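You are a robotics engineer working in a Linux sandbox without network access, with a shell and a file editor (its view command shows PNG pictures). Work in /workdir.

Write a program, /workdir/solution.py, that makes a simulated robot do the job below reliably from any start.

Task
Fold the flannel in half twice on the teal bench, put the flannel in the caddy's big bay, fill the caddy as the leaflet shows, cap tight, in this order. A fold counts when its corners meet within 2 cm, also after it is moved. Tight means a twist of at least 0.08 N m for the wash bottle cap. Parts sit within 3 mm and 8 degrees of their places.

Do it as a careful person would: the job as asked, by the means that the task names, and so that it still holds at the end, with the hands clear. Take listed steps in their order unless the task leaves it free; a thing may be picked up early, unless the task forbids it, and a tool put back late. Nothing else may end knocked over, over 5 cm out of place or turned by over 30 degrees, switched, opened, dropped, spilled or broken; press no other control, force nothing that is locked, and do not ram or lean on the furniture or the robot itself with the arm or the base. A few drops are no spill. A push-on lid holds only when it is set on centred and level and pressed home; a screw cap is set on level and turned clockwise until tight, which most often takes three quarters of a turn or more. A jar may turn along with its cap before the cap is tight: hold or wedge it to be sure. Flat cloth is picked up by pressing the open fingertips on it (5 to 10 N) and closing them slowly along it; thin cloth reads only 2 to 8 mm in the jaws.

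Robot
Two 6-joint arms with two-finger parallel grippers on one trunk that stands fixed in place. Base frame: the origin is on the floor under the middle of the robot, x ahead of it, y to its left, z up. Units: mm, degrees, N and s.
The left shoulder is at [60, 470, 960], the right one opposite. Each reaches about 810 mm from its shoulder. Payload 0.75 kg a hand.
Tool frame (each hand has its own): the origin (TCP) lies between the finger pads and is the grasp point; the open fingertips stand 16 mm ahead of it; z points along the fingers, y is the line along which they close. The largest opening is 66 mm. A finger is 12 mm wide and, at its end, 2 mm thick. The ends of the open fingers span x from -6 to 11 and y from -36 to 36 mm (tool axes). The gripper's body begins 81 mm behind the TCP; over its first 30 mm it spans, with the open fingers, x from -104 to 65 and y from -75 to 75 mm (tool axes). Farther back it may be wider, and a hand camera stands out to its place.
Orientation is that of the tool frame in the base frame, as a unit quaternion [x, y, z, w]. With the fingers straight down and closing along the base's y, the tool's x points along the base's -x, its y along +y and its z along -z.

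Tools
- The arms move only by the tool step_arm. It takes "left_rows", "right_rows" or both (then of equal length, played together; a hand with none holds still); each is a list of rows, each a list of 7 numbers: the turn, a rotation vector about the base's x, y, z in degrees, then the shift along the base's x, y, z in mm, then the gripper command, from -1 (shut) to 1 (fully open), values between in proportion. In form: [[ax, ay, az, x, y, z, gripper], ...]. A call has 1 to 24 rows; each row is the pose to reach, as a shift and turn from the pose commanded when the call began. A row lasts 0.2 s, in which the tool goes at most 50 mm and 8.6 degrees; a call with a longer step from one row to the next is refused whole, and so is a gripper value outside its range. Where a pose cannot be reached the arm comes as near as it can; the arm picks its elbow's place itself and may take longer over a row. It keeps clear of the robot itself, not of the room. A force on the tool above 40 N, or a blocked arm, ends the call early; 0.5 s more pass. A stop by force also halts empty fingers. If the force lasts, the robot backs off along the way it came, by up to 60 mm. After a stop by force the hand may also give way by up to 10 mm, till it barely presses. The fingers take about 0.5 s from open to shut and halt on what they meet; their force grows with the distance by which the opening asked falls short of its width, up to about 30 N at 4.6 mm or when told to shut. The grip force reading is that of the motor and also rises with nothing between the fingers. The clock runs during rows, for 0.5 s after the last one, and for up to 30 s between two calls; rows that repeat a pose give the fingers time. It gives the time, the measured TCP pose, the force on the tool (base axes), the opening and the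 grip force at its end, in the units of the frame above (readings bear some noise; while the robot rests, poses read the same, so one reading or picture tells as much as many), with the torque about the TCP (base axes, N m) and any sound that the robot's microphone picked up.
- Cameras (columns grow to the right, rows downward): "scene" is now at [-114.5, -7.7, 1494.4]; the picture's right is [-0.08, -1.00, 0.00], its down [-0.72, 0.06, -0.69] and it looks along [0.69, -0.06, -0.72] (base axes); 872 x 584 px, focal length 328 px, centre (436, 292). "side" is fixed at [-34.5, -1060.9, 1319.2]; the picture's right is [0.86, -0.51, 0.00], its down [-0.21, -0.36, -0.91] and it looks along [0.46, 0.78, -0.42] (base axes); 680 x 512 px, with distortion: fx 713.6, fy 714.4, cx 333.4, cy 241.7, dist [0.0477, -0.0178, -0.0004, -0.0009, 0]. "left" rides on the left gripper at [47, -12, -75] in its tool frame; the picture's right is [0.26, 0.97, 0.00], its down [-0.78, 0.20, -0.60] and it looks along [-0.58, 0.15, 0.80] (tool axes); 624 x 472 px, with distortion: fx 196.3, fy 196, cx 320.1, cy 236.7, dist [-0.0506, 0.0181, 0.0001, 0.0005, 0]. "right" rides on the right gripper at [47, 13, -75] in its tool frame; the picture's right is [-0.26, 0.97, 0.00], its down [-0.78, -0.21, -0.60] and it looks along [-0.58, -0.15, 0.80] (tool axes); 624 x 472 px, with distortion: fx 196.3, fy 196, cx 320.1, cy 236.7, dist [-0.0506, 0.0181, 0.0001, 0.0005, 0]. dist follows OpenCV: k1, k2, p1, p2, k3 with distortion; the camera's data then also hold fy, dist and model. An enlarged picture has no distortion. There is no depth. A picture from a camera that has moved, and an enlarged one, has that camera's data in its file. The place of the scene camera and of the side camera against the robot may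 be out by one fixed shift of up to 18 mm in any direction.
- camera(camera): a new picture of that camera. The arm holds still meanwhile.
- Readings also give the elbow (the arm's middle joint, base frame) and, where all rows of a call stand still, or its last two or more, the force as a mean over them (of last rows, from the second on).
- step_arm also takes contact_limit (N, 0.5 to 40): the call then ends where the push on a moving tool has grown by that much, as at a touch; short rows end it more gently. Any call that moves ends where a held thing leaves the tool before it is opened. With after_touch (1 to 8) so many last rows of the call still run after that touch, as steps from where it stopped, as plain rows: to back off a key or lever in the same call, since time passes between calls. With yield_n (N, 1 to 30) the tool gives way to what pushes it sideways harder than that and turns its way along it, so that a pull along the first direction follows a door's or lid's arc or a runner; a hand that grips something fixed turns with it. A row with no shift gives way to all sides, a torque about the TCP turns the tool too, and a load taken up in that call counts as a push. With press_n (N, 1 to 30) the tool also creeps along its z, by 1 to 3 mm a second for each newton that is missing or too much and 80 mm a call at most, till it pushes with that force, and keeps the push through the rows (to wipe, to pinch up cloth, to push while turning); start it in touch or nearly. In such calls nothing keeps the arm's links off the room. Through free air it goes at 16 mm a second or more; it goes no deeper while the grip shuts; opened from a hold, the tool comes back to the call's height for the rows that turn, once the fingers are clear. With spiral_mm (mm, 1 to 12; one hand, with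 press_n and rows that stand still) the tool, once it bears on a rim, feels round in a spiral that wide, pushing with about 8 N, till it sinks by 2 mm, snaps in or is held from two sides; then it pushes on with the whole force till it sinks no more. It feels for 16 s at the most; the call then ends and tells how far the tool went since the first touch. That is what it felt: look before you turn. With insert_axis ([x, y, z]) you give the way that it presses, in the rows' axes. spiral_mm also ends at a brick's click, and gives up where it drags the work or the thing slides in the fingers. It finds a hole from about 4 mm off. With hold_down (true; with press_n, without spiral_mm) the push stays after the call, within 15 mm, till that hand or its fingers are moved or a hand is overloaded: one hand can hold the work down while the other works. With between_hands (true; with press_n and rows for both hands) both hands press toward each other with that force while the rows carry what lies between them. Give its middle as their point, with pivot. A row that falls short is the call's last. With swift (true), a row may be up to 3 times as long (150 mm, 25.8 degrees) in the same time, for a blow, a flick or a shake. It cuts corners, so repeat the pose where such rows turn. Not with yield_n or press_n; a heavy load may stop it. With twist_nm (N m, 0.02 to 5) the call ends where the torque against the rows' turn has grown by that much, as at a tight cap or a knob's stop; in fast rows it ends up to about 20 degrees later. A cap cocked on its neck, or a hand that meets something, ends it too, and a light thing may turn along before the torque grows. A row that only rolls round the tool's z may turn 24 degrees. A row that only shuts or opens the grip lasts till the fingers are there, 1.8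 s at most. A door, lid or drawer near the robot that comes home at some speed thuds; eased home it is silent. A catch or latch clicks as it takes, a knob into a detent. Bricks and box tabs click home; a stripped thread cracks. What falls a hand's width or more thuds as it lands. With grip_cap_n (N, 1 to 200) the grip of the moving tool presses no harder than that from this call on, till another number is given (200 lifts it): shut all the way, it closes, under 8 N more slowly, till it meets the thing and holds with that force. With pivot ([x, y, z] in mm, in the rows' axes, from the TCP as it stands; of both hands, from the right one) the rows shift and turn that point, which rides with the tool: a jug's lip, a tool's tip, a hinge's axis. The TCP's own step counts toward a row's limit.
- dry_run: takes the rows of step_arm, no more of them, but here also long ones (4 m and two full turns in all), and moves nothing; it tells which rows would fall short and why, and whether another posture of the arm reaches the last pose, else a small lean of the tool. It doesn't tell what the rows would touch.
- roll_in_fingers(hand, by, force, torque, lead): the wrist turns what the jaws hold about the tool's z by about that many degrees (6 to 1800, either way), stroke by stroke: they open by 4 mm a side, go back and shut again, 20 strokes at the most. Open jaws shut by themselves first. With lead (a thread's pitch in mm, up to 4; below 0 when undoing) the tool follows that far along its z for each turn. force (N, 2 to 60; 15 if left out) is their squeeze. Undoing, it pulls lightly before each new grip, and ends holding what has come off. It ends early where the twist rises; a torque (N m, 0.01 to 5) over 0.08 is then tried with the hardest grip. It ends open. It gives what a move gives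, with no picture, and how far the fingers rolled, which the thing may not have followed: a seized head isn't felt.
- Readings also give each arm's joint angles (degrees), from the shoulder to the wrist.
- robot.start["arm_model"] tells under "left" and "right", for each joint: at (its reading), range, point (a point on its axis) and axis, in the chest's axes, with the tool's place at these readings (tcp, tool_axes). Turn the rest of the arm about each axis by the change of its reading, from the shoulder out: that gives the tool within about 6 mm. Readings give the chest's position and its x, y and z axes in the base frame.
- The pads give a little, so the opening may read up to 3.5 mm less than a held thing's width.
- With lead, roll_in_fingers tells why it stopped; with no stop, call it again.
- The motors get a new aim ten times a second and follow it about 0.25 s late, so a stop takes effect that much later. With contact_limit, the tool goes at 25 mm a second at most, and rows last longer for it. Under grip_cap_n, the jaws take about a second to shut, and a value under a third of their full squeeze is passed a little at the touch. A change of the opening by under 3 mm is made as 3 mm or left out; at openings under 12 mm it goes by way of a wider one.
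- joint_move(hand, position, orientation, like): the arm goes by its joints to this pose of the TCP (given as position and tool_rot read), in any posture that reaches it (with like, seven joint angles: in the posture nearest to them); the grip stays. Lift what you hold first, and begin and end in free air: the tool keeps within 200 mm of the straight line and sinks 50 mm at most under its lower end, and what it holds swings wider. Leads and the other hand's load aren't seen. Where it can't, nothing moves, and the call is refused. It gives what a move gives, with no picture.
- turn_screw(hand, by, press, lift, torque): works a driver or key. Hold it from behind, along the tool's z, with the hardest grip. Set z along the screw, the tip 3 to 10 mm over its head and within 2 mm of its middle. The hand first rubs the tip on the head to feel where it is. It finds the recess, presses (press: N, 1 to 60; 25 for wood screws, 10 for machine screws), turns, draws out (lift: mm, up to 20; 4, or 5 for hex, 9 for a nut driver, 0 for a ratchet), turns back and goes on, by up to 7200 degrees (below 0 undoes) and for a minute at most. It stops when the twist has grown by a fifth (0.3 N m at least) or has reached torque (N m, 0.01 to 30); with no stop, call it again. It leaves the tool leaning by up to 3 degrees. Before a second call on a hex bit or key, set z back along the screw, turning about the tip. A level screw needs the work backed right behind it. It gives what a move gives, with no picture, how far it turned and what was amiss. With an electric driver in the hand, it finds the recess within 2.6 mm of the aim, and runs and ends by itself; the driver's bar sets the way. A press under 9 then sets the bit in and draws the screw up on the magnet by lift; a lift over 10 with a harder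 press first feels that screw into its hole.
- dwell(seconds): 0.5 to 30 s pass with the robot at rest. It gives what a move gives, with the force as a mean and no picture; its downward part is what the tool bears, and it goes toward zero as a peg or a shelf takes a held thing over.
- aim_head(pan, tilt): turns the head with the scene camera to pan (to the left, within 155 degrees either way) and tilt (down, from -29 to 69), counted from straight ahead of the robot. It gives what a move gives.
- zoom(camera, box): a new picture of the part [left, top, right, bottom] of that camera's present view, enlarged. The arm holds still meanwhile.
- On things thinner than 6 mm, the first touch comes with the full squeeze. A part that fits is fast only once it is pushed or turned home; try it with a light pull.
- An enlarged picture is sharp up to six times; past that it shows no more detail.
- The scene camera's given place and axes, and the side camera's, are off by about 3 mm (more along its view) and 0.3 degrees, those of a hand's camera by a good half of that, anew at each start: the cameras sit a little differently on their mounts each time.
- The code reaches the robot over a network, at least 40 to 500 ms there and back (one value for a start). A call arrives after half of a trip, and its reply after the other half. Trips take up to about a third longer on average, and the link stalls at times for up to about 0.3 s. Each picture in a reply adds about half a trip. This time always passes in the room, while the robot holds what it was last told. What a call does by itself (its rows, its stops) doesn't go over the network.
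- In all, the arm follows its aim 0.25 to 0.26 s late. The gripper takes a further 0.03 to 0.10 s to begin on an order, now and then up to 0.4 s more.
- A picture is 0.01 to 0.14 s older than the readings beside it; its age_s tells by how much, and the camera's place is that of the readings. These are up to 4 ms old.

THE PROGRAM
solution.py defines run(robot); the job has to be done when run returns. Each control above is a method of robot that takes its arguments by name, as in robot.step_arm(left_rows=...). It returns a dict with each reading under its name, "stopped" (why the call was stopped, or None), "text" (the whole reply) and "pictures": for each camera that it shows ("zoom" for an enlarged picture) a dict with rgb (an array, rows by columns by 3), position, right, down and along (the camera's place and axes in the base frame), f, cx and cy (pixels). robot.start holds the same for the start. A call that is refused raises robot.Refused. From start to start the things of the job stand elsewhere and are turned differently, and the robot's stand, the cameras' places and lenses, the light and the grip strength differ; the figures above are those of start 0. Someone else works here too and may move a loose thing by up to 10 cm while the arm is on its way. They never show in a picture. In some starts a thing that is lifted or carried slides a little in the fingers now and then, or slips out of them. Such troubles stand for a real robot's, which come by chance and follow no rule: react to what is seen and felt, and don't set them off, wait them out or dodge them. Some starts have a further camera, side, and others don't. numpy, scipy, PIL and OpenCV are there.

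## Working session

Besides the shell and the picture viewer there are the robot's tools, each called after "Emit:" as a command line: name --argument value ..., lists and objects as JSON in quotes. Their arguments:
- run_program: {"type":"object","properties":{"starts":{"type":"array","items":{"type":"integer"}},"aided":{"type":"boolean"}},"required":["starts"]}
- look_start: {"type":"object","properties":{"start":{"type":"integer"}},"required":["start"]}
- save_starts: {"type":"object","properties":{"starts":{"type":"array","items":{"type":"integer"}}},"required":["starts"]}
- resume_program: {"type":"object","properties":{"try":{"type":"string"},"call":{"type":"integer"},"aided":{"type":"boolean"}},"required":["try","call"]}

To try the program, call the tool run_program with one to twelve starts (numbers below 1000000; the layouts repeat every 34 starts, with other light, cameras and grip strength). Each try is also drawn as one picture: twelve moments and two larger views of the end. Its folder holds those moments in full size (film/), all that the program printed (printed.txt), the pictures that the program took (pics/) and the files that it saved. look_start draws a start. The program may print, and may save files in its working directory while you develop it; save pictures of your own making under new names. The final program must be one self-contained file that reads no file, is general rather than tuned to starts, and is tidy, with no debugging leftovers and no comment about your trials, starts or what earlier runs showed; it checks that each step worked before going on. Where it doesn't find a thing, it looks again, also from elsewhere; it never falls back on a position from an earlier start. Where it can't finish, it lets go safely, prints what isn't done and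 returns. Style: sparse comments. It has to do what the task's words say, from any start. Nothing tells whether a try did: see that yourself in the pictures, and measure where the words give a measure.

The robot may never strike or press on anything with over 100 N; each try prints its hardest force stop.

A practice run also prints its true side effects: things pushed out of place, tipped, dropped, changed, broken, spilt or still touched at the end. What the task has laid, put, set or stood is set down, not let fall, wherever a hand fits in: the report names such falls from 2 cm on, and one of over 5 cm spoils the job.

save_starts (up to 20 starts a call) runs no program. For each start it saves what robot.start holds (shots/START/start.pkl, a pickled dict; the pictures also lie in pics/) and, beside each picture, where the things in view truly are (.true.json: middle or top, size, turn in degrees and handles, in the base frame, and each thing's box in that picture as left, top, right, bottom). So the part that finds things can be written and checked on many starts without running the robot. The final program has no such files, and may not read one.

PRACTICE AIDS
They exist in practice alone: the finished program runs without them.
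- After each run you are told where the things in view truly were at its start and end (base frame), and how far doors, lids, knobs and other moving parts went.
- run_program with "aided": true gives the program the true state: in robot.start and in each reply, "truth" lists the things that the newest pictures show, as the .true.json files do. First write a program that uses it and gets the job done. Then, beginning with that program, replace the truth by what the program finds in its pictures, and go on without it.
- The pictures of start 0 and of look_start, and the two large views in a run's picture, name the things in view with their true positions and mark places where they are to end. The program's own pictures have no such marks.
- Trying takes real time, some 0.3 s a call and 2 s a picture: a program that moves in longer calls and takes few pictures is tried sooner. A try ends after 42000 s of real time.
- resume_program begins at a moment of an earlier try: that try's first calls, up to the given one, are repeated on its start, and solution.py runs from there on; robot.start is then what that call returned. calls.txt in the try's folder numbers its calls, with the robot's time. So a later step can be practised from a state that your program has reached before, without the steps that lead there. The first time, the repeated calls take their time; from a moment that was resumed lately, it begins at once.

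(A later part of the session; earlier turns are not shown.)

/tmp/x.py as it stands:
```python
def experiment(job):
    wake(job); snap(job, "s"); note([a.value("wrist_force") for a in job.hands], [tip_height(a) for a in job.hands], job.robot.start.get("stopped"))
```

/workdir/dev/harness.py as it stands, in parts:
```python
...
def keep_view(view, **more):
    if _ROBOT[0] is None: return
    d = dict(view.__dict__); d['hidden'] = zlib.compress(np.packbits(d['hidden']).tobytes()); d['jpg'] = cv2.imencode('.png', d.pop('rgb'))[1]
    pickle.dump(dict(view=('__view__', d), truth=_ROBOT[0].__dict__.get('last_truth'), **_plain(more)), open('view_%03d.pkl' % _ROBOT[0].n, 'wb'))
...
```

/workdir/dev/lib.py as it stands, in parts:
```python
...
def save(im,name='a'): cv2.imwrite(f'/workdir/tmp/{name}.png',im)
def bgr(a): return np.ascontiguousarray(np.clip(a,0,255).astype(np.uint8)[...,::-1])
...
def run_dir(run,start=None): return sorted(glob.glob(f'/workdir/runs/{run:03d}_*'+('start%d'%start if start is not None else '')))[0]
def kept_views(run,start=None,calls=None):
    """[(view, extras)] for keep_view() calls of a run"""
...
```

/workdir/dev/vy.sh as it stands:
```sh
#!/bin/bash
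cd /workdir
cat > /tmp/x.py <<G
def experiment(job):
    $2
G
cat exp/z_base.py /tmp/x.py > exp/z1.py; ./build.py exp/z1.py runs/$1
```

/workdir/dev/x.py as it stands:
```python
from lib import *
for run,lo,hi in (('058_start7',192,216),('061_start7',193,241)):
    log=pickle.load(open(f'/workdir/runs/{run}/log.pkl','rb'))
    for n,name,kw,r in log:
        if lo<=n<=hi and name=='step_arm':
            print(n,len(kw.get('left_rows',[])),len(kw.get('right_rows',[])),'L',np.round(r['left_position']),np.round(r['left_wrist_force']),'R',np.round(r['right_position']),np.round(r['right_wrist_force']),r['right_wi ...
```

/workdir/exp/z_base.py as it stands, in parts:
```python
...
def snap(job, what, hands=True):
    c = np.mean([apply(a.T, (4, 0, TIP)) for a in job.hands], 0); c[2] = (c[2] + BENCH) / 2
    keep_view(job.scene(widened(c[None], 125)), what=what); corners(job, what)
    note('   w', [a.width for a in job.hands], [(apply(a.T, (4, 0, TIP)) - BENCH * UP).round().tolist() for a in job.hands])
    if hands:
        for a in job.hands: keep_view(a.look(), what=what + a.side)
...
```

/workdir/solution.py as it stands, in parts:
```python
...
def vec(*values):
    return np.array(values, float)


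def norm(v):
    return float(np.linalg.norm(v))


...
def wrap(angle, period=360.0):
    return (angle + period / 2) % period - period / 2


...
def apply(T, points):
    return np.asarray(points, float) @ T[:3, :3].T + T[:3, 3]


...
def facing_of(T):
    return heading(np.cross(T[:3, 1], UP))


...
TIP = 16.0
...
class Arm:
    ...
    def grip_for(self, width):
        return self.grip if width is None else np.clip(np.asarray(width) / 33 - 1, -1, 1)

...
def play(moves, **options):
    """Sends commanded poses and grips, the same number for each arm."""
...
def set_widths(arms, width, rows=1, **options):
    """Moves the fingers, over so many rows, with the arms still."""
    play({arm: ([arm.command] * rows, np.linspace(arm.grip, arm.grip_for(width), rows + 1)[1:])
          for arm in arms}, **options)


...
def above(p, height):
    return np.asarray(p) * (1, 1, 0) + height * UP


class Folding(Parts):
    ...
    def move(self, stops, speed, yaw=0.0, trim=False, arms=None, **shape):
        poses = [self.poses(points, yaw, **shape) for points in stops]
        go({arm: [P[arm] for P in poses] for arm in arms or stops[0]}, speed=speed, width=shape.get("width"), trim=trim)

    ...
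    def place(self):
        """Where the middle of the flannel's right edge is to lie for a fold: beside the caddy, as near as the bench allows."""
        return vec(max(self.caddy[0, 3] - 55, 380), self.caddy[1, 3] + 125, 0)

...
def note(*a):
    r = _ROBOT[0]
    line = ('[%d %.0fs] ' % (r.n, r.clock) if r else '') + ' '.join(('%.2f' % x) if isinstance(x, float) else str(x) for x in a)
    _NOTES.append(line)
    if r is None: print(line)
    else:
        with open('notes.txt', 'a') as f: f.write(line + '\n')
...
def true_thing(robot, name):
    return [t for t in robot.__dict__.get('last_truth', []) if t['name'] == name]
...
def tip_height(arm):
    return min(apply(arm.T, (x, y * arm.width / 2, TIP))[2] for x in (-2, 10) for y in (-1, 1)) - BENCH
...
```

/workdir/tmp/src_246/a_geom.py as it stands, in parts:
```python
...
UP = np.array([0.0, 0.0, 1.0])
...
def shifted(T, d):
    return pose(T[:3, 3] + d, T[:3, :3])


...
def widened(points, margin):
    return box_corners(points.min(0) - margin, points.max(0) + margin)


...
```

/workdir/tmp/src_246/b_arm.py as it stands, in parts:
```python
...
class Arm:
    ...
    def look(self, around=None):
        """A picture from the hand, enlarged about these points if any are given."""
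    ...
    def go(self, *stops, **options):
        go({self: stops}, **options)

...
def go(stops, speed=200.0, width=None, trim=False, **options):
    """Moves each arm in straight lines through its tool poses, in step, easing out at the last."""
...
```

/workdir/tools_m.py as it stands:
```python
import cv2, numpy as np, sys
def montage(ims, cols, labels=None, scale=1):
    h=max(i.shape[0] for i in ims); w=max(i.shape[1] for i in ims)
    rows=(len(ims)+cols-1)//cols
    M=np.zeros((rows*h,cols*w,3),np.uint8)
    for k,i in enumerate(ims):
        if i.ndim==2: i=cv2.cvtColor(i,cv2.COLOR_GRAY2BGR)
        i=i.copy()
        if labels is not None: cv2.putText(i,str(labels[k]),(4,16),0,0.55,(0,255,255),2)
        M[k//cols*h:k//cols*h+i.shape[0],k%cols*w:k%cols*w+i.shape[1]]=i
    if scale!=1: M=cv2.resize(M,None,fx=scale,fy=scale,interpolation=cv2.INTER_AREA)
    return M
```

Emit:
resume_program --try "246_start1084" --call 86 --aided true

```text
start 1084: the program ran to its end; ended at 191 s after 3 calls; force stops 0; side effects: none; picture: runs/252_start1084/film.png
truly, at the start (base frame, mm): flannel middle [443.0, 256.0, 741.0], its own corners [[252.0, 368.0, 741.0], [329.0, 76.0, 741.0], [624.0, 148.0, 741.0], [547.0, 440.0, 743.0]], 100% lying open; teal bench top [570.0, 30.0, 740.0], turned -90.0 degrees; caddy's big bay top [501.0, -120.0, 748.0], turned -90.0 degrees; velvet record brush middle [661.0, -369.0, 758.0], turned -31.0 degrees; record wash bottle middle [372.0, -451.0, 780.0], turned -60.0 degrees; record weight middle [388.0, -341.0, 758.0], turned 41.0 degrees; spindle adapter middle [523.0, -446.0, 749.0], turned -149.0 degrees; spindle adapter middle [617.0, -278.0, 749.0], turned 58.0 degrees; stylus brush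 middle [275.0, -323.0, 760.0], turned -61.0 degrees; wash bottle cap middle [372.0, -264.0, 749.0], turned 17.0 degrees; record care caddy middle [435.0, -120.0, 761.0], turned -90.0 degrees; leaflet middle [749.0, 38.0, 873.0], turned -100.0 degrees; brush stand middle [545.0, -285.0, 749.0], turned -180.0 degrees
truly, at the end (base frame, mm): flannel middle [389.0, 80.0, 742.0], its own corners [[538.0, 169.0, 743.0], [236.0, 137.0, 742.0], [234.0, 133.0, 741.0], [534.0, 159.0, 741.0]], 53% lying open; teal bench top [570.0, 30.0, 740.0], turned -90.0 degrees; caddy's big bay top [501.0, -120.0, 748.0], turned -90.0 degrees; velvet record brush middle [661.0, -369.0, 758.0], turned -31.0 degrees; record wash bottle middle [372.0, -451.0, 780.0], turned -60.0 degrees; record weight middle [388.0, -341.0, 758.0], turned 41.0 degrees; spindle adapter middle [523.0, -446.0, 749.0], turned -149.0 degrees; spindle adapter middle [617.0, -278.0, 749.0], turned 58.0 degrees; stylus brush middle [275.0, -323.0, 760.0], turned -61.0 degrees; wash bottle cap middle [372.0, -264.0, 749.0], turned 17.0 degrees; record care caddy middle [435.0, -120.0, 761.0], turned -90.0 degrees; brush stand middle [545.0, -285.0, 749.0], turned -180.0 degrees; leaflet middle [749.0, 38.0, 873.0], turned -100.0 degrees
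```

Emit:
resume_program --try "246_start1084" --call 91 --aided true

```text
start 1084: the program ran to its end; ended at 197 s after 3 calls; force stops 0; side effects: polishing cloth is still touched; picture: runs/253_start1084/film.png
truly, at the start (base frame, mm): flannel middle [443.0, 256.0, 741.0], its own corners [[252.0, 368.0, 741.0], [329.0, 76.0, 741.0], [624.0, 148.0, 741.0], [547.0, 440.0, 743.0]], 100% lying open; teal bench top [570.0, 30.0, 740.0], turned -90.0 degrees; caddy's big bay top [501.0, -120.0, 748.0], turned -90.0 degrees; velvet record brush middle [661.0, -369.0, 758.0], turned -31.0 degrees; record wash bottle middle [372.0, -451.0, 780.0], turned -60.0 degrees; record weight middle [388.0, -341.0, 758.0], turned 41.0 degrees; spindle adapter middle [523.0, -446.0, 749.0], turned -149.0 degrees; spindle adapter middle [617.0, -278.0, 749.0], turned 58.0 degrees; stylus brush middle [275.0, -323.0, 760.0], turned -61.0 degrees; wash bottle cap middle [372.0, -264.0, 749.0], turned 17.0 degrees; record care caddy middle [435.0, -120.0, 761.0], turned -90.0 degrees; leaflet middle [749.0, 38.0, 873.0], turned -100.0 degrees; brush stand middle [545.0, -285.0, 749.0], turned -180.0 degrees
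truly, at the end (base frame, mm): flannel middle [391.0, 81.0, 743.0], its own corners [[529.0, 170.0, 743.0], [248.0, 141.0, 742.0], [244.0, 136.0, 741.0], [528.0, 160.0, 741.0]], 49% lying open; teal bench top [570.0, 30.0, 740.0], turned -90.0 degrees; caddy's big bay top [501.0, -120.0, 748.0], turned -90.0 degrees; velvet record brush middle [661.0, -369.0, 758.0], turned -31.0 degrees; record wash bottle middle [372.0, -451.0, 780.0], turned -60.0 degrees; record weight middle [388.0, -341.0, 758.0], turned 41.0 degrees; spindle adapter middle [523.0, -446.0, 749.0], turned -149.0 degrees; spindle adapter middle [617.0, -278.0, 749.0], turned 58.0 degrees; stylus brush middle [275.0, -323.0, 760.0], turned -61.0 degrees; wash bottle cap middle [372.0, -264.0, 749.0], turned 17.0 degrees; record care caddy middle [435.0, -120.0, 761.0], turned -90.0 degrees; brush stand middle [545.0, -285.0, 749.0], turned -180.0 degrees; leaflet middle [749.0, 38.0, 873.0], turned -100.0 degrees
```

Emit:
resume_program --try "246_start1084" --call 97 --aided true

```text
start 1084: the program ran to its end; ended at 205 s after 3 calls; force stops 0; side effects: polishing cloth is still touched; picture: runs/254_start1084/film.png
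truly, at the start (base frame, mm): flannel middle [443.0, 256.0, 741.0], its own corners [[252.0, 368.0, 741.0], [329.0, 76.0, 741.0], [624.0, 148.0, 741.0], [547.0, 440.0, 743.0]], 100% lying open; teal bench top [570.0, 30.0, 740.0], turned -90.0 degrees; caddy's big bay top [501.0, -120.0, 748.0], turned -90.0 degrees; velvet record brush middle [661.0, -369.0, 758.0], turned -31.0 degrees; record wash bottle middle [372.0, -451.0, 780.0], turned -60.0 degrees; record weight middle [388.0, -341.0, 758.0], turned 41.0 degrees; spindle adapter middle [523.0, -446.0, 749.0], turned -149.0 degrees; spindle adapter middle [617.0, -278.0, 749.0], turned 58.0 degrees; stylus brush middle [275.0, -323.0, 760.0], turned -61.0 degrees; wash bottle cap middle [372.0, -264.0, 749.0], turned 17.0 degrees; record care caddy middle [435.0, -120.0, 761.0], turned -90.0 degrees; leaflet middle [749.0, 38.0, 873.0], turned -100.0 degrees; brush stand middle [545.0, -285.0, 749.0], turned -180.0 degrees
truly, at the end (base frame, mm): flannel middle [389.0, 82.0, 743.0], its own corners [[522.0, 169.0, 743.0], [253.0, 143.0, 742.0], [249.0, 139.0, 741.0], [521.0, 160.0, 741.0]], 47% lying open; teal bench top [570.0, 30.0, 740.0], turned -90.0 degrees; caddy's big bay top [501.0, -120.0, 748.0], turned -90.0 degrees; velvet record brush middle [661.0, -369.0, 758.0], turned -31.0 degrees; record wash bottle middle [372.0, -451.0, 780.0], turned -60.0 degrees; record weight middle [388.0, -341.0, 758.0], turned 41.0 degrees; spindle adapter middle [523.0, -446.0, 749.0], turned -149.0 degrees; spindle adapter middle [617.0, -278.0, 749.0], turned 58.0 degrees; stylus brush middle [275.0, -323.0, 760.0], turned -61.0 degrees; wash bottle cap middle [372.0, -264.0, 749.0], turned 17.0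 degrees; record care caddy middle [435.0, -120.0, 761.0], turned -90.0 degrees; brush stand middle [545.0, -285.0, 749.0], turned -180.0 degrees; leaflet middle [749.0, 38.0, 873.0], turned -100.0 degrees
```

```bash
cd /workdir/dev; cat ../runs/25[234]*/notes.txt | cut -c1-220; cat > km.py <<'E'
# km.py cols w RUN[:sel,sel] ... : kept views of several runs
from lib import *
cols,w=int(sys.argv[1]),int(sys.argv[2]); ims=[];names=[]
for a in sys.argv[3:]:
    r,*sel=a.split(':'); sel=sel[0].split(',') if sel else None
    r,*s=r.split('_'); d=run_dir(int(r),int(s[0])) if s else run_dir(int(r))
    for v,k in kept_views(int(r),int(d.split('start')[-1]),None):
        if sel and k.get('what') not in sel and str(int(k['file'][-7:-4])) not in sel: continue
        ims.append(cv2.resize(bgr(v.rgb),(w,int(w*.7)),interpolation=cv2.INTER_AREA)); names.append(r+' '+k['file'][-7:-4]+' '+str(k.get('what')))
save(montage(ims,cols,names,1.0)); print(len(ims))
E
python3 km.py 3 500 252 253 254
```

```text
[32 190s] CORN s [[538, 169, 3], [534, 159, 1], [234, 133, 1], [236, 137, 2]] top 14.00 max 306
[32 190s]    w [50.0, 49.5] [[380.0, 140.0, 13.0], [390.0, 37.0, 12.0]]
[34 190s] [array([-4.9,  2.1,  3.1]), array([-0.8, -1.1,  3.1])] [np.float64(9.988456880969693), np.float64(8.584497921314437)] None
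[34 190s] END wall 1.96 cpu 0.46
[32 196s] CORN s [[529, 170, 3], [527, 160, 1], [244, 136, 1], [248, 140, 2]] top 19.00 max 287
[32 196s]    w [35.5, 36.2] [[381.0, 139.0, 4.0], [389.0, 38.0, 4.0]]
[34 196s] [array([ 0. , -1.1,  1.9]), array([0.7, 1.6, 1.5])] [np.float64(1.1115197257926184), np.float64(-0.12430717820006976)] stopped in row 2 (left hand): the held thing left the tool; the commanded pose is now the m
[34 196s] END wall 4.42 cpu 0.37
[32 204s] CORN s [[522, 170, 3], [521, 160, 1], [249, 139, 1], [253, 143, 2]] top 22.00 max 275
[32 204s]    w [21.0, 20.8] [[380.0, 142.0, 4.0], [387.0, 38.0, 5.0]]
[34 204s] [array([-1.6,  0. ,  0.4]), array([1.5, 2.1, 1.1])] [np.float64(1.533744059006949), np.float64(0.8090454693027596)] stopped in row 2 (left hand): the held thing left the tool; the commanded pose is now the meas
[34 204s] END wall 3.53 cpu 0.36
9
```

View /workdir/tmp/a.png

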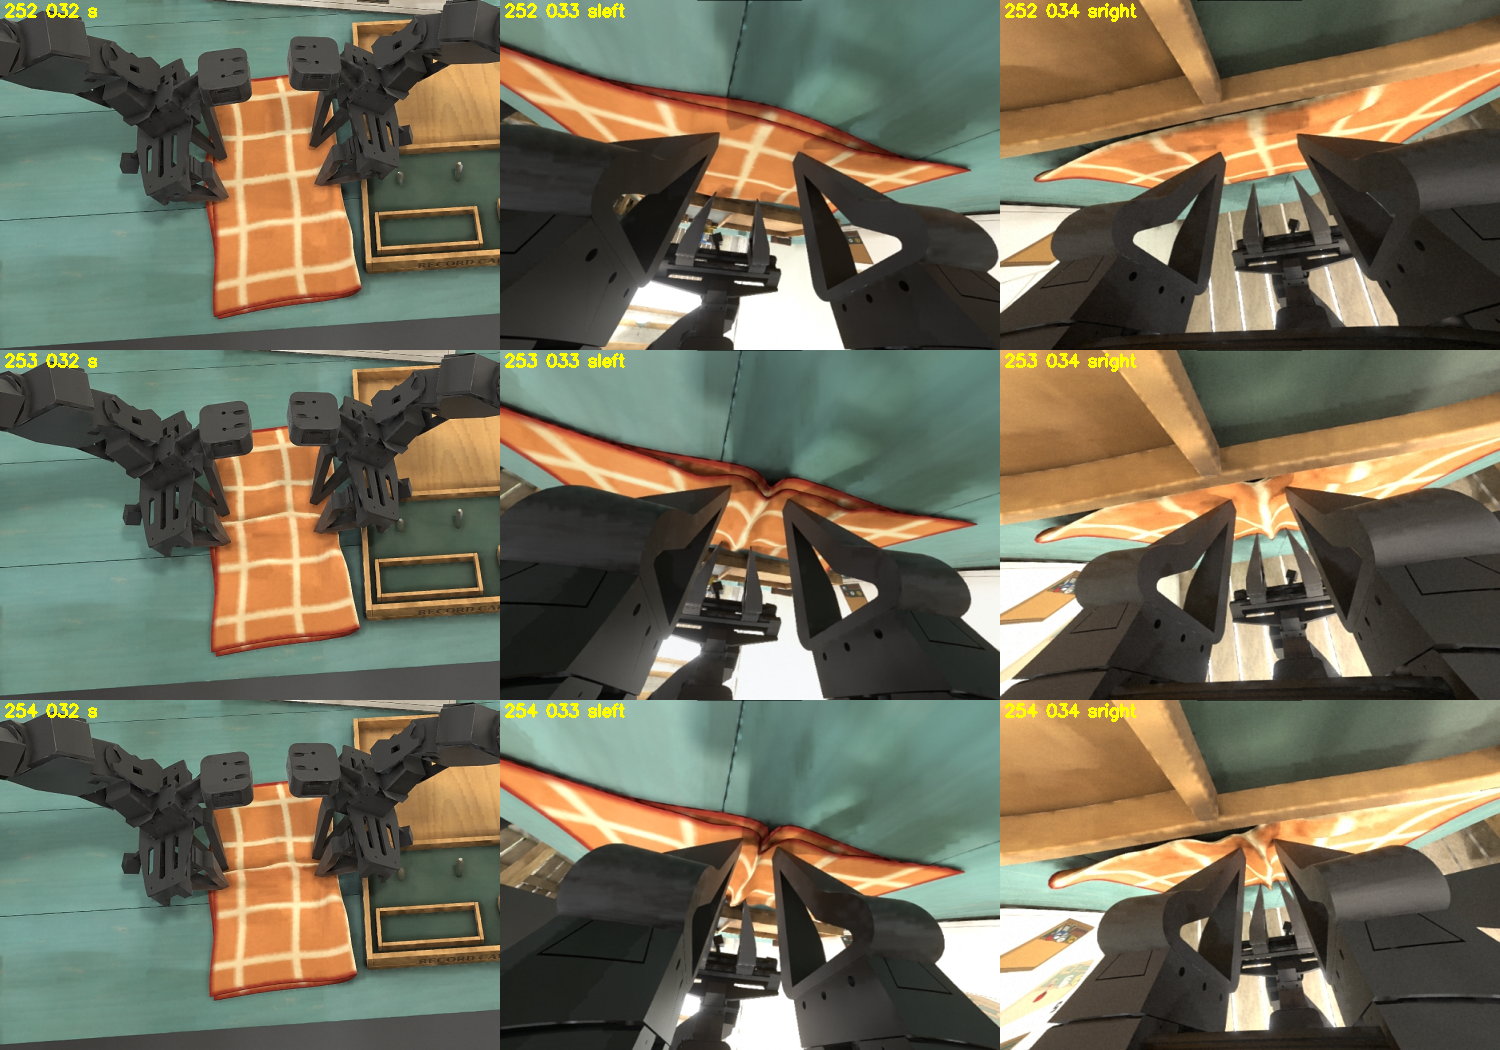

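```bash
cd /workdir; cat >> exp/z_base.py <<'E'
def state(job, what):
    f = true_thing(job.robot, 'flannel')
    P = np.array(f[0]['own_corners'])[[0, 3, 2, 1]]
    note('ST', what, 'w', [a.width for a in job.hands], 'h', [round(float(tip_height(a)), 1) for a in job.hands], 'out %d in %d' % (303 - norm(P[0] - P[3]), 303 - norm(P[1] - P[2])),
         'AD', (P[0] - P[1]).round().astype(int), 'BC', (P[3] - P[2]).round().astype(int), 'AB', (P[0] - P[3]).round().astype(int), 'max %.0f' % norm(P[:, None] - P[None], axis=2).max())
def widths(job, *ws, arms=None, **opt):
    arms = arms or job.hands
    ws = list(ws)
    for _ in range(3):
        with suppress(Stopped):
            play({a: ([a.command] * len(ws), a.grip_for(np.array(ws, float))) for a in arms}, **opt); break
        ws = [w for w in ws if w < max(a.width for a in arms) - 1] or ws[-1:]
    state(job, 'to%g' % ws[-1])
def lay(job, layers=2, pics=False, pull=0):
    self = job
    points = {a: apply(a.T, (4, 0, TIP)) for a in job.hands}
    yaw = np.mean([wrap(facing_of(a.T) + 90 * np.sign(a.shoulder[1])) for a in job.hands])
    apart = norm((points[self.left] - points[self.right])[:2]) + pull
    x, y = self.place[0], self.place[1] + 32
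    x = min(x + 80, self.right.shoulder[0] + np.sqrt(700 ** 2 - (y - self.right.shoulder[1]) ** 2))
    def at(back, height):
        return {self.left: vec(x - back, y + apart, height), self.right: vec(x - back, y, height)}
    if pics: snap(job, 'pinched')
    self.move([{arm: above(p, height) for arm, p in points.items()} for height in (60, 160)], 80, yaw)
    self.move([at(168, 155)], 80); state(job, 'hung')
    if pics: snap(job, 'hung')
    self.move([at(153, 138), at(103, 108), at(55, 64), at(14, 18), at(0, 3 + 3 * layers)], 80)
    set_widths(self.hands, 28, 2)
    self.move([at(-6, 35), at(0, 70)], 60, width=28); snap(job, 'laid', False); state(job, 'laid')
E
cat > dev/sts.sh <<'E'
#!/bin/bash
for r in "$@"; do echo "== $r $(basename /workdir/runs/${r}_*) $(grep -A1 '^def experiment' /workdir/runs/${r}_*/solution.py | tail -1 | cut -c1-150)"; grep -h " ST \|STOP \|Error" /workdir/runs/${r}_*/notes.txt | sed 's/^\[[0-9]* [0-9]*s\] //; s/ST //; s/stopped in row//; s/: the held.*//; s/  */ /g' | cut -c1-170; done
E
chmod +x dev/sts.sh; dev/vy.sh 247_start1084/ck_cal.pkl 'wake(job); widths(job, 17, 13, 13); widths(job, 9, 9); widths(job, 5, 5); lay(job)'
```

```text
resume at call 31
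2396 lines
```

Emit:
resume_program --try "246_start1084" --call 97 --aided true

```text
start 1084: the program ran to its end; ended at 206 s after 1 calls; force stops 0; side effects: polishing cloth is still touched; picture: runs/255_start1084/film.png
truly, at the start (base frame, mm): flannel middle [443.0, 256.0, 741.0], its own corners [[252.0, 368.0, 741.0], [329.0, 76.0, 741.0], [624.0, 148.0, 741.0], [547.0, 440.0, 743.0]], 100% lying open; teal bench top [570.0, 30.0, 740.0], turned -90.0 degrees; caddy's big bay top [501.0, -120.0, 748.0], turned -90.0 degrees; velvet record brush middle [661.0, -369.0, 758.0], turned -31.0 degrees; record wash bottle middle [372.0, -451.0, 780.0], turned -60.0 degrees; record weight middle [388.0, -341.0, 758.0], turned 41.0 degrees; spindle adapter middle [523.0, -446.0, 749.0], turned -149.0 degrees; spindle adapter middle [617.0, -278.0, 749.0], turned 58.0 degrees; stylus brush middle [275.0, -323.0, 760.0], turned -61.0 degrees; wash bottle cap middle [372.0, -264.0, 749.0], turned 17.0 degrees; record care caddy middle [435.0, -120.0, 761.0], turned -90.0 degrees; leaflet middle [749.0, 38.0, 873.0], turned -100.0 degrees; brush stand middle [545.0, -285.0, 749.0], turned -180.0 degrees
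truly, at the end (base frame, mm): flannel middle [387.0, 81.0, 744.0], its own corners [[515.0, 170.0, 743.0], [251.0, 136.0, 742.0], [248.0, 133.0, 741.0], [517.0, 160.0, 741.0]], 45% lying open; teal bench top [570.0, 30.0, 740.0], turned -90.0 degrees; caddy's big bay top [501.0, -120.0, 748.0], turned -90.0 degrees; velvet record brush middle [661.0, -369.0, 758.0], turned -31.0 degrees; record wash bottle middle [372.0, -451.0, 780.0], turned -60.0 degrees; record weight middle [388.0, -341.0, 758.0], turned 41.0 degrees; spindle adapter middle [523.0, -446.0, 749.0], turned -149.0 degrees; spindle adapter middle [617.0, -278.0, 749.0], turned 58.0 degrees; stylus brush middle [275.0, -323.0, 760.0], turned -61.0 degrees; wash bottle cap middle [372.0, -264.0, 749.0], turned 17.0 degrees; record care caddy middle [435.0, -120.0, 761.0], turned -90.0 degrees; brush stand middle [545.0, -285.0, 749.0], turned -180.0 degrees; leaflet middle [749.0, 38.0, 873.0], turned -100.0 degrees
                                                       ~~~~^^^^^^^^^^^^^^^^^^^^^^^^^^^^^^
TypeError: norm() got an unexpected keyword argument 'axis'
```

```bash
cd /workdir; dev/vy.sh 247_start1084/ck_cal.pkl 'wake(job); widths(job, 14, 7, 0, grip_cap_n=6); lay(job)'
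```

```text
resume at call 31
2396 lines
```

Emit:
resume_program --try "246_start1084" --call 97 --aided true

```text
start 1084: the program ran to its end; ended at 212 s after 2 calls; force stops 0; side effects: polishing cloth is still touched; picture: runs/256_start1084/film.png
truly, at the start (base frame, mm): flannel middle [443.0, 256.0, 741.0], its own corners [[252.0, 368.0, 741.0], [329.0, 76.0, 741.0], [624.0, 148.0, 741.0], [547.0, 440.0, 743.0]], 100% lying open; teal bench top [570.0, 30.0, 740.0], turned -90.0 degrees; caddy's big bay top [501.0, -120.0, 748.0], turned -90.0 degrees; velvet record brush middle [661.0, -369.0, 758.0], turned -31.0 degrees; record wash bottle middle [372.0, -451.0, 780.0], turned -60.0 degrees; record weight middle [388.0, -341.0, 758.0], turned 41.0 degrees; spindle adapter middle [523.0, -446.0, 749.0], turned -149.0 degrees; spindle adapter middle [617.0, -278.0, 749.0], turned 58.0 degrees; stylus brush middle [275.0, -323.0, 760.0], turned -61.0 degrees; wash bottle cap middle [372.0, -264.0, 749.0], turned 17.0 degrees; record care caddy middle [435.0, -120.0, 761.0], turned -90.0 degrees; leaflet middle [749.0, 38.0, 873.0], turned -100.0 degrees; brush stand middle [545.0, -285.0, 749.0], turned -180.0 degrees
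truly, at the end (base frame, mm): flannel middle [386.0, 82.0, 745.0], its own corners [[490.0, 184.0, 741.0], [252.0, 129.0, 742.0], [249.0, 127.0, 741.0], [518.0, 159.0, 741.0]], 43% lying open; teal bench top [570.0, 30.0, 740.0], turned -90.0 degrees; caddy's big bay top [501.0, -120.0, 748.0], turned -90.0 degrees; velvet record brush middle [661.0, -369.0, 758.0], turned -31.0 degrees; record wash bottle middle [372.0, -451.0, 780.0], turned -60.0 degrees; record weight middle [388.0, -341.0, 758.0], turned 41.0 degrees; spindle adapter middle [523.0, -446.0, 749.0], turned -149.0 degrees; spindle adapter middle [617.0, -278.0, 749.0], turned 58.0 degrees; stylus brush middle [275.0, -323.0, 760.0], turned -61.0 degrees; wash bottle cap middle [372.0, -264.0, 749.0], turned 17.0 degrees; record care caddy middle [435.0, -120.0, 761.0], turned -90.0 degrees; brush stand middle [545.0, -285.0, 749.0], turned -180.0 degrees; leaflet middle [749.0, 38.0, 873.0], turned -100.0 degrees
                                                       ~~~~^^^^^^^^^^^^^^^^^^^^^^^^^^^^^^
TypeError: norm() got an unexpected keyword argument 'axis'
```

```bash
cd /workdir; dev/sts.sh 255 256
```

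```text
== 255 255_start1084     wake(job); widths(job, 17, 13, 13); widths(job, 9, 9); widths(job, 5, 5); lay(job)
TypeError: norm() got an unexpected keyword argument 'axis'
== 256 256_start1084     wake(job); widths(job, 14, 7, 0, grip_cap_n=6); lay(job)
STOP 2 (right hand)
TypeError: norm() got an unexpected keyword argument 'axis'
```

```bash
cd /workdir; sed -i "s/'max %.0f' % norm(P/'max %.0f' % np.linalg.norm(P/" exp/z_base.py; dev/vy.sh 247_start1084/ck_cal.pkl 'wake(job); widths(job, 17, 13, 13); widths(job, 9, 9); snap(job, "9"); widths(job, 5, 5); lay(job, pics=True)'
```

```text
resume at call 31
2396 lines
```

Emit:
resume_program --try "246_start1084" --call 97 --aided true

```text
start 1084: the program ran to its end; ended at 227 s after 18 calls; force stops 0; side effects: none; picture: runs/257_start1084/film.png
truly, at the start (base frame, mm): flannel middle [443.0, 256.0, 741.0], its own corners [[252.0, 368.0, 741.0], [329.0, 76.0, 741.0], [624.0, 148.0, 741.0], [547.0, 440.0, 743.0]], 100% lying open; teal bench top [570.0, 30.0, 740.0], turned -90.0 degrees; caddy's big bay top [501.0, -120.0, 748.0], turned -90.0 degrees; velvet record brush middle [661.0, -369.0, 758.0], turned -31.0 degrees; record wash bottle middle [372.0, -451.0, 780.0], turned -60.0 degrees; record weight middle [388.0, -341.0, 758.0], turned 41.0 degrees; spindle adapter middle [523.0, -446.0, 749.0], turned -149.0 degrees; spindle adapter middle [617.0, -278.0, 749.0], turned 58.0 degrees; stylus brush middle [275.0, -323.0, 760.0], turned -61.0 degrees; wash bottle cap middle [372.0, -264.0, 749.0], turned 17.0 degrees; record care caddy middle [435.0, -120.0, 761.0], turned -90.0 degrees; leaflet middle [749.0, 38.0, 873.0], turned -100.0 degrees; brush stand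 middle [545.0, -285.0, 749.0], turned -180.0 degrees
truly, at the end (base frame, mm): flannel middle [407.0, 84.0, 745.0], its own corners [[344.0, 170.0, 741.0], [325.0, 143.0, 744.0], [324.0, 143.0, 742.0], [328.0, 148.0, 741.0]], 29% lying open; teal bench top [570.0, 30.0, 740.0], turned -90.0 degrees; caddy's big bay top [501.0, -120.0, 748.0], turned -90.0 degrees; velvet record brush middle [661.0, -369.0, 758.0], turned -31.0 degrees; record wash bottle middle [372.0, -451.0, 780.0], turned -60.0 degrees; record weight middle [388.0, -341.0, 758.0], turned 41.0 degrees; spindle adapter middle [523.0, -446.0, 749.0], turned -149.0 degrees; spindle adapter middle [617.0, -278.0, 749.0], turned 58.0 degrees; stylus brush middle [275.0, -323.0, 760.0], turned -61.0 degrees; wash bottle cap middle [372.0, -264.0, 749.0], turned 17.0 degrees; record care caddy middle [435.0, -120.0, 761.0], turned -90.0 degrees; leaflet middle [749.0, 38.0, 873.0], turned -100.0 degrees; brush stand middle [545.0, -285.0, 749.0], turned -180.0 degrees
```

```bash
cd /workdir; dev/sts.sh 257
```

```text
== 257 257_start1084     wake(job); widths(job, 17, 13, 13); widths(job, 9, 9); snap(job, "9"); widths(job, 5, 5); lay(job, pics=True)
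to13 w [11.2, 12.0] h [2.0, 1.4] out 36 in 32 AD [-2 10 2] BC [3 3 1] AB [264 34 1] max 270
to9 w [9.0, 8.5] h [1.9, 1.9] out 54 in 33 AD [-22 24 0] BC [2 3 1] AB [244 48 -1] max 269
to5 w [6.2, 4.8] h [2.6, 2.7] out 53 in 33 AD [-22 25 0] BC [2 2 1] AB [244 51 -1] max 269
hung w [6.2, 4.5] h [154.1, 154.4] out 274 in 294 AD [ 4 18 11] BC [-5 1 4] AB [11 25 9] max 30
laid w [28.2, 28.0] h [67.5, 68.0] out 269 in 296 AD [16 22 0] BC [1 0 2] AB [19 27 -3] max 34
```

```bash
cd /workdir; cat >> exp/z_base.py <<'E'
def close_up(job, what):
    a = job.left; c = apply(a.T, (4, 0, TIP))
    keep_view(a.look(widened(c[None] + vec(0, 10, 5), 32)), what=what + ' L')
    keep_view(job.right.look(widened(c[None] + vec(0, 0, 5), 32)), what=what + ' R>L')
    c = apply(job.right.T, (4, 0, TIP))
    keep_view(job.right.look(widened(c[None] + vec(0, -10, 5), 32)), what=what + ' R')
E
dev/vy.sh 247_start1084/ck_cal.pkl 'wake(job); close_up(job, "21"); widths(job, 17, 13, 13); close_up(job, "13"); widths(job, 9, 9); close_up(job, "9")'
```

```text
resume at call 31
2402 lines
```

Emit:
resume_program --try "246_start1084" --call 97 --aided true

```text
start 1084: the program ran to its end; ended at 210 s after 11 calls; force stops 0; side effects: polishing cloth is still touched; picture: runs/258_start1084/film.png
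truly, at the start (base frame, mm): flannel middle [443.0, 256.0, 741.0], its own corners [[252.0, 368.0, 741.0], [329.0, 76.0, 741.0], [624.0, 148.0, 741.0], [547.0, 440.0, 743.0]], 100% lying open; teal bench top [570.0, 30.0, 740.0], turned -90.0 degrees; caddy's big bay top [501.0, -120.0, 748.0], turned -90.0 degrees; velvet record brush middle [661.0, -369.0, 758.0], turned -31.0 degrees; record wash bottle middle [372.0, -451.0, 780.0], turned -60.0 degrees; record weight middle [388.0, -341.0, 758.0], turned 41.0 degrees; spindle adapter middle [523.0, -446.0, 749.0], turned -149.0 degrees; spindle adapter middle [617.0, -278.0, 749.0], turned 58.0 degrees; stylus brush middle [275.0, -323.0, 760.0], turned -61.0 degrees; wash bottle cap middle [372.0, -264.0, 749.0], turned 17.0 degrees; record care caddy middle [435.0, -120.0, 761.0], turned -90.0 degrees; leaflet middle [749.0, 38.0, 873.0], turned -100.0 degrees; brush stand middle [545.0, -285.0, 749.0], turned -180.0 degrees
truly, at the end (base frame, mm): flannel middle [386.0, 82.0, 744.0], its own corners [[494.0, 184.0, 741.0], [251.0, 134.0, 742.0], [249.0, 131.0, 741.0], [518.0, 158.0, 741.0]], 44% lying open; teal bench top [570.0, 30.0, 740.0], turned -90.0 degrees; caddy's big bay top [501.0, -120.0, 748.0], turned -90.0 degrees; velvet record brush middle [661.0, -369.0, 758.0], turned -31.0 degrees; record wash bottle middle [372.0, -451.0, 780.0], turned -60.0 degrees; record weight middle [388.0, -341.0, 758.0], turned 41.0 degrees; spindle adapter middle [523.0, -446.0, 749.0], turned -149.0 degrees; spindle adapter middle [617.0, -278.0, 749.0], turned 58.0 degrees; stylus brush middle [275.0, -323.0, 760.0], turned -61.0 degrees; wash bottle cap middle [372.0, -264.0, 749.0], turned 17.0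 degrees; record care caddy middle [435.0, -120.0, 761.0], turned -90.0 degrees; brush stand middle [545.0, -285.0, 749.0], turned -180.0 degrees; leaflet middle [749.0, 38.0, 873.0], turned -100.0 degrees
```

```bash
cd /workdir; dev/sts.sh 258; cd dev; python3 km.py 3 520 258
```

```text
== 258 258_start1084     wake(job); close_up(job, "21"); widths(job, 17, 13, 13); close_up(job, "13"); widths(job, 9, 9); close_up(job, "9")
to13 w [11.2, 12.0] h [2.1, 1.4] out 35 in 32 AD [-1 10 2] BC [3 3 1] AB [265 33 1] max 270
to9 w [12.5, 8.8] h [2.7, 1.9] out 54 in 32 AD [-24 26 0] BC [2 3 1] AB [243 50 -1] max 270
9
```

View /workdir/tmp/a.png

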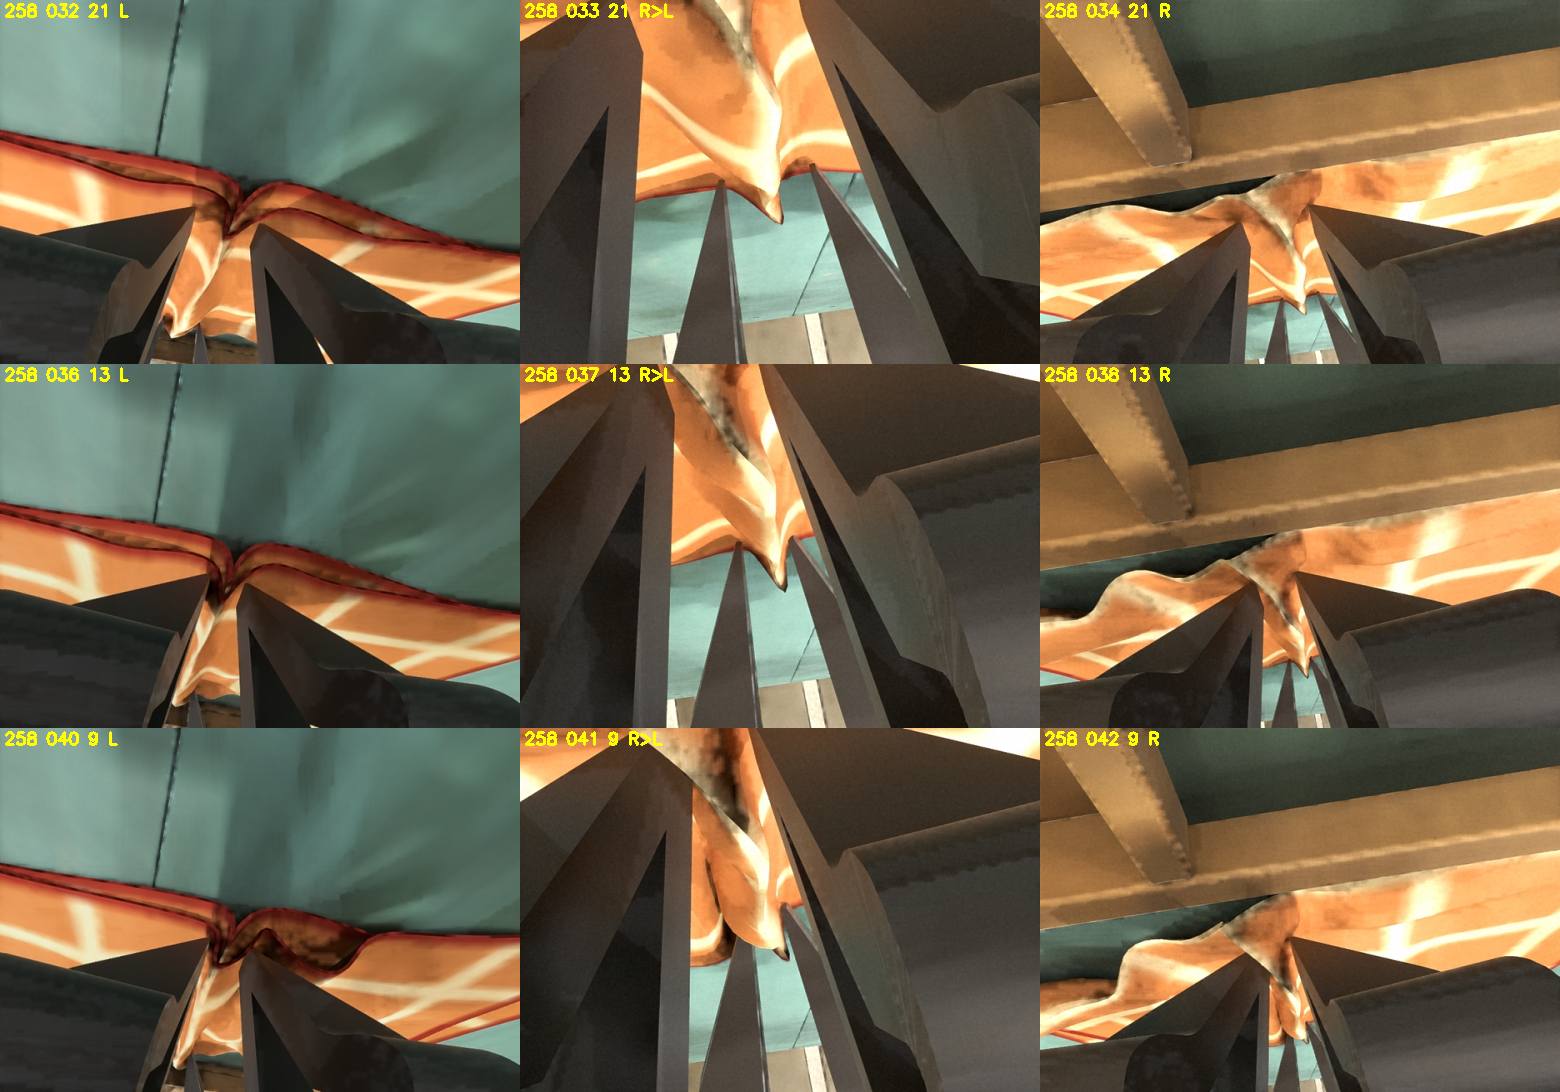

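```bash
cd /workdir; cat >> exp/z_base.py <<'E'
def tips_to(job, h, arms=None, tries=3):
    arms = arms or job.hands
    for k in range(tries):
        todo = [a for a in arms if abs(tip_height(a) - h) > 1.0]
        if not todo: break
        for a in todo: a.push = 0.0
        with suppress(Stopped):
            go({a: [shifted(a.T, UP * (h - tip_height(a)))] for a in todo}, speed=30, trim=k > 0)
    state(job, 'up')
E
dev/vy.sh 247_start1084/ck_cal.pkl 'wake(job); tips_to(job, 6); widths(job, 15, 10, 5, 5); lay(job)'
```

```text
resume at call 31
2411 lines
```

Emit:
resume_program --try "246_start1084" --call 97 --aided true

```text
start 1084: the program ran to its end; ended at 226 s after 9 calls; force stops 0; side effects: none; picture: runs/259_start1084/film.png
truly, at the start (base frame, mm): flannel middle [443.0, 256.0, 741.0], its own corners [[252.0, 368.0, 741.0], [329.0, 76.0, 741.0], [624.0, 148.0, 741.0], [547.0, 440.0, 743.0]], 100% lying open; teal bench top [570.0, 30.0, 740.0], turned -90.0 degrees; caddy's big bay top [501.0, -120.0, 748.0], turned -90.0 degrees; velvet record brush middle [661.0, -369.0, 758.0], turned -31.0 degrees; record wash bottle middle [372.0, -451.0, 780.0], turned -60.0 degrees; record weight middle [388.0, -341.0, 758.0], turned 41.0 degrees; spindle adapter middle [523.0, -446.0, 749.0], turned -149.0 degrees; spindle adapter middle [617.0, -278.0, 749.0], turned 58.0 degrees; stylus brush middle [275.0, -323.0, 760.0], turned -61.0 degrees; wash bottle cap middle [372.0, -264.0, 749.0], turned 17.0 degrees; record care caddy middle [435.0, -120.0, 761.0], turned -90.0 degrees; leaflet middle [749.0, 38.0, 873.0], turned -100.0 degrees; brush stand middle [545.0, -285.0, 749.0], turned -180.0 degrees
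truly, at the end (base frame, mm): flannel middle [405.0, 92.0, 744.0], its own corners [[350.0, 182.0, 741.0], [332.0, 163.0, 744.0], [330.0, 159.0, 742.0], [335.0, 164.0, 742.0]], 28% lying open; teal bench top [570.0, 30.0, 740.0], turned -90.0 degrees; caddy's big bay top [501.0, -120.0, 748.0], turned -90.0 degrees; velvet record brush middle [661.0, -369.0, 758.0], turned -31.0 degrees; record wash bottle middle [372.0, -451.0, 780.0], turned -60.0 degrees; record weight middle [388.0, -341.0, 758.0], turned 41.0 degrees; spindle adapter middle [523.0, -446.0, 749.0], turned -149.0 degrees; spindle adapter middle [617.0, -278.0, 749.0], turned 58.0 degrees; stylus brush middle [275.0, -323.0, 760.0], turned -61.0 degrees; wash bottle cap middle [372.0, -264.0, 749.0], turned 17.0 degrees; record care caddy middle [435.0, -120.0, 761.0], turned -90.0 degrees; leaflet middle [749.0, 38.0, 873.0], turned -100.0 degrees; brush stand middle [545.0, -285.0, 749.0], turned -180.0 degrees
```

```bash
cd /workdir; dev/vy.sh 247_start1084/ck_cal.pkl 'wake(job); tips_to(job, 6); widths(job, 14, 7, 0); lay(job)'
```

```text
resume at call 31
2411 lines
```

Emit:
resume_program --try "246_start1084" --call 97 --aided true

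```text
start 1084: the program ran to its end; ended at 223 s after 9 calls; force stops 0; side effects: none; picture: runs/260_start1084/film.png
truly, at the start (base frame, mm): flannel middle [443.0, 256.0, 741.0], its own corners [[252.0, 368.0, 741.0], [329.0, 76.0, 741.0], [624.0, 148.0, 741.0], [547.0, 440.0, 743.0]], 100% lying open; teal bench top [570.0, 30.0, 740.0], turned -90.0 degrees; caddy's big bay top [501.0, -120.0, 748.0], turned -90.0 degrees; velvet record brush middle [661.0, -369.0, 758.0], turned -31.0 degrees; record wash bottle middle [372.0, -451.0, 780.0], turned -60.0 degrees; record weight middle [388.0, -341.0, 758.0], turned 41.0 degrees; spindle adapter middle [523.0, -446.0, 749.0], turned -149.0 degrees; spindle adapter middle [617.0, -278.0, 749.0], turned 58.0 degrees; stylus brush middle [275.0, -323.0, 760.0], turned -61.0 degrees; wash bottle cap middle [372.0, -264.0, 749.0], turned 17.0 degrees; record care caddy middle [435.0, -120.0, 761.0], turned -90.0 degrees; leaflet middle [749.0, 38.0, 873.0], turned -100.0 degrees; brush stand middle [545.0, -285.0, 749.0], turned -180.0 degrees
truly, at the end (base frame, mm): flannel middle [407.0, 90.0, 745.0], its own corners [[347.0, 174.0, 741.0], [330.0, 158.0, 744.0], [329.0, 156.0, 742.0], [334.0, 159.0, 742.0]], 27% lying open; teal bench top [570.0, 30.0, 740.0], turned -90.0 degrees; caddy's big bay top [501.0, -120.0, 748.0], turned -90.0 degrees; velvet record brush middle [661.0, -369.0, 758.0], turned -31.0 degrees; record wash bottle middle [372.0, -451.0, 780.0], turned -60.0 degrees; record weight middle [388.0, -341.0, 758.0], turned 41.0 degrees; spindle adapter middle [523.0, -446.0, 749.0], turned -149.0 degrees; spindle adapter middle [617.0, -278.0, 749.0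], turned 58.0 degrees; stylus brush middle [275.0, -323.0, 760.0], turned -61.0 degrees; wash bottle cap middle [372.0, -264.0, 749.0], turned 17.0 degrees; record care caddy middle [435.0, -120.0, 761.0], turned -90.0 degrees; leaflet middle [749.0, 38.0, 873.0], turned -100.0 degrees; brush stand middle [545.0, -285.0, 749.0], turned -180.0 degrees
```

```bash
cd /workdir; dev/vy.sh 247_start1083/ck_cal.pkl 'wake(job); close_up(job, "21"); state(job, "start"); tips_to(job, 6); widths(job, 15, 10, 5, 5); close_up(job, "5"); lay(job)'
```

```text
resume at call 31
2411 lines
```

Emit:
resume_program --try "246_start1083" --call 115 --aided true

```text
start 1083: the program ran to its end; ended at 295 s after 17 calls; force stops 0; side effects: none; picture: runs/261_start1083/film.png
truly, at the start (base frame, mm): flannel middle [504.0, 295.0, 741.0], its own corners [[400.0, 491.0, 741.0], [312.0, 202.0, 741.0], [600.0, 107.0, 741.0], [689.0, 396.0, 743.0]], 100% lying open; teal bench top [620.0, 80.0, 740.0], turned -90.0 degrees; caddy's big bay top [551.0, -70.0, 748.0], turned -90.0 degrees; velvet record brush middle [423.0, -326.0, 758.0], turned -174.0 degrees; record wash bottle middle [437.0, -256.0, 780.0], turned 109.0 degrees; record weight middle [337.0, -250.0, 758.0], turned -115.0 degrees; spindle adapter middle [545.0, -431.0, 749.0], turned 11.0 degrees; spindle adapter middle [527.0, -244.0, 749.0], turned -9.0 degrees; stylus brush middle [650.0, -312.0, 760.0], turned -111.0 degrees; wash bottle cap middle [413.0, -438.0, 749.0], turned -100.0 degrees; brush stand middle [595.0, -235.0, 749.0], turned 180.0 degrees; record care caddy middle [485.0, -70.0, 761.0], turned -90.0 degrees
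truly, at the end (base frame, mm): flannel middle [428.0, 109.0, 749.0], its own corners [[493.0, 199.0, 741.0], [384.0, 212.0, 741.0], [308.0, 178.0, 741.0], [535.0, 155.0, 741.0]], 37% lying open; teal bench top [620.0, 80.0, 740.0], turned -90.0 degrees; caddy's big bay top [551.0, -70.0, 748.0], turned -90.0 degrees; velvet record brush middle [423.0, -326.0, 758.0], turned -174.0 degrees; record wash bottle middle [437.0, -256.0, 780.0], turned 109.0 degrees; record weight middle [337.0, -250.0, 758.0], turned -115.0 degrees; spindle adapter middle [545.0, -431.0, 749.0], turned 11.0 degrees; spindle adapter middle [527.0, -244.0, 749.0], turned -9.0 degrees; stylus brush middle [650.0, -312.0, 760.0], turned -111.0 degrees; wash bottle cap middle [413.0, -438.0, 749.0], turned -100.0 degrees; record care caddy middle [485.0, -70.0, 761.0], turned -90.0 degrees; brush stand middle [595.0, -235.0, 749.0], turned 180.0 degrees; leaflet middle [826.0, -43.0, 873.0], turned -82.0 degrees
```

```bash
cd /workdir; dev/sts.sh 259 260 261
```

```text
== 259 259_start1084     wake(job); tips_to(job, 6); widths(job, 15, 10, 5, 5); lay(job)
up w [21.0, 20.8] h [6.6, 5.3] out 31 in 29 AD [ 1 10 2] BC [4 4 1] AB [270 27 1] max 276
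to5 w [4.0, 5.0] h [6.5, 6.3] out 32 in 30 AD [ 1 10 2] BC [3 5 1] AB [269 31 1] max 274
hung w [4.0, 5.0] h [155.1, 154.3] out 283 in 294 AD [ 4 16 5] BC [-3 8 8] AB [12 15 -1] max 26
laid w [28.0, 28.0] h [69.4, 67.8] out 276 in 295 AD [15 18 -1] BC [2 4 2] AB [18 19 -3] max 30
== 260 260_start1084     wake(job); tips_to(job, 6); widths(job, 14, 7, 0); lay(job)
up w [21.0, 20.8] h [6.6, 5.3] out 31 in 29 AD [ 1 10 2] BC [4 4 1] AB [270 27 1] max 276
to0 w [3.5, 2.8] h [6.5, 6.8] out 33 in 30 AD [ 0 10 2] BC [3 5 1] AB [268 31 1] max 273
hung w [3.5, 2.8] h [154.9, 154.6] out 284 in 288 AD [4 6 3] BC [-1 6 6] AB [16 9 -2] max 22
laid w [27.8, 27.8] h [69.0, 68.1] out 279 in 297 AD [13 15 -1] BC [1 2 2] AB [17 16 -3] max 25
== 261 261_start1083     wake(job); close_up(job, "21"); state(job, "start"); tips_to(job, 6); widths(job, 15, 10, 5, 5); close_up(job, "5"); lay(job)
start w [19.2, 21.4] h [2.4, 1.7] out 34 in 32 AD [4 9 2] BC [6 6 0] AB [268 10 2] max 274
up w [19.2, 22.2] h [5.7, 6.2] out 20 in 21 AD [5 9 2] BC [5 6 0] AB [282 3 2] max 287
STOP 4 (right hand)
to5 w [4.6, 4.2] h [5.6, 6.0] out 32 in 17 AD [0 9 1] BC [15 12 2] AB [270 -8 -1] max 285
hung w [4.6, 4.0] h [154.3, 152.9] out 180 in 72 AD [-31 48 0] BC [77 38 1] AB [121 -20 -1] max 231
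laid w [27.6, 27.8] h [68.4, 70.0] out 193 in 74 AD [-42 44 0] BC [76 34 0] AB [109 -13 0] max 228
```

```bash
cd /workdir; dev/vy.sh 247_start1083/ck_cal.pkl 'wake(job); widths(job, 17, 13); close_up(job, "13"); tips_to(job, 5); widths(job, 6, 0); close_up(job, "0"); lay(job)'
```

```text
resume at call 31
2411 lines
```

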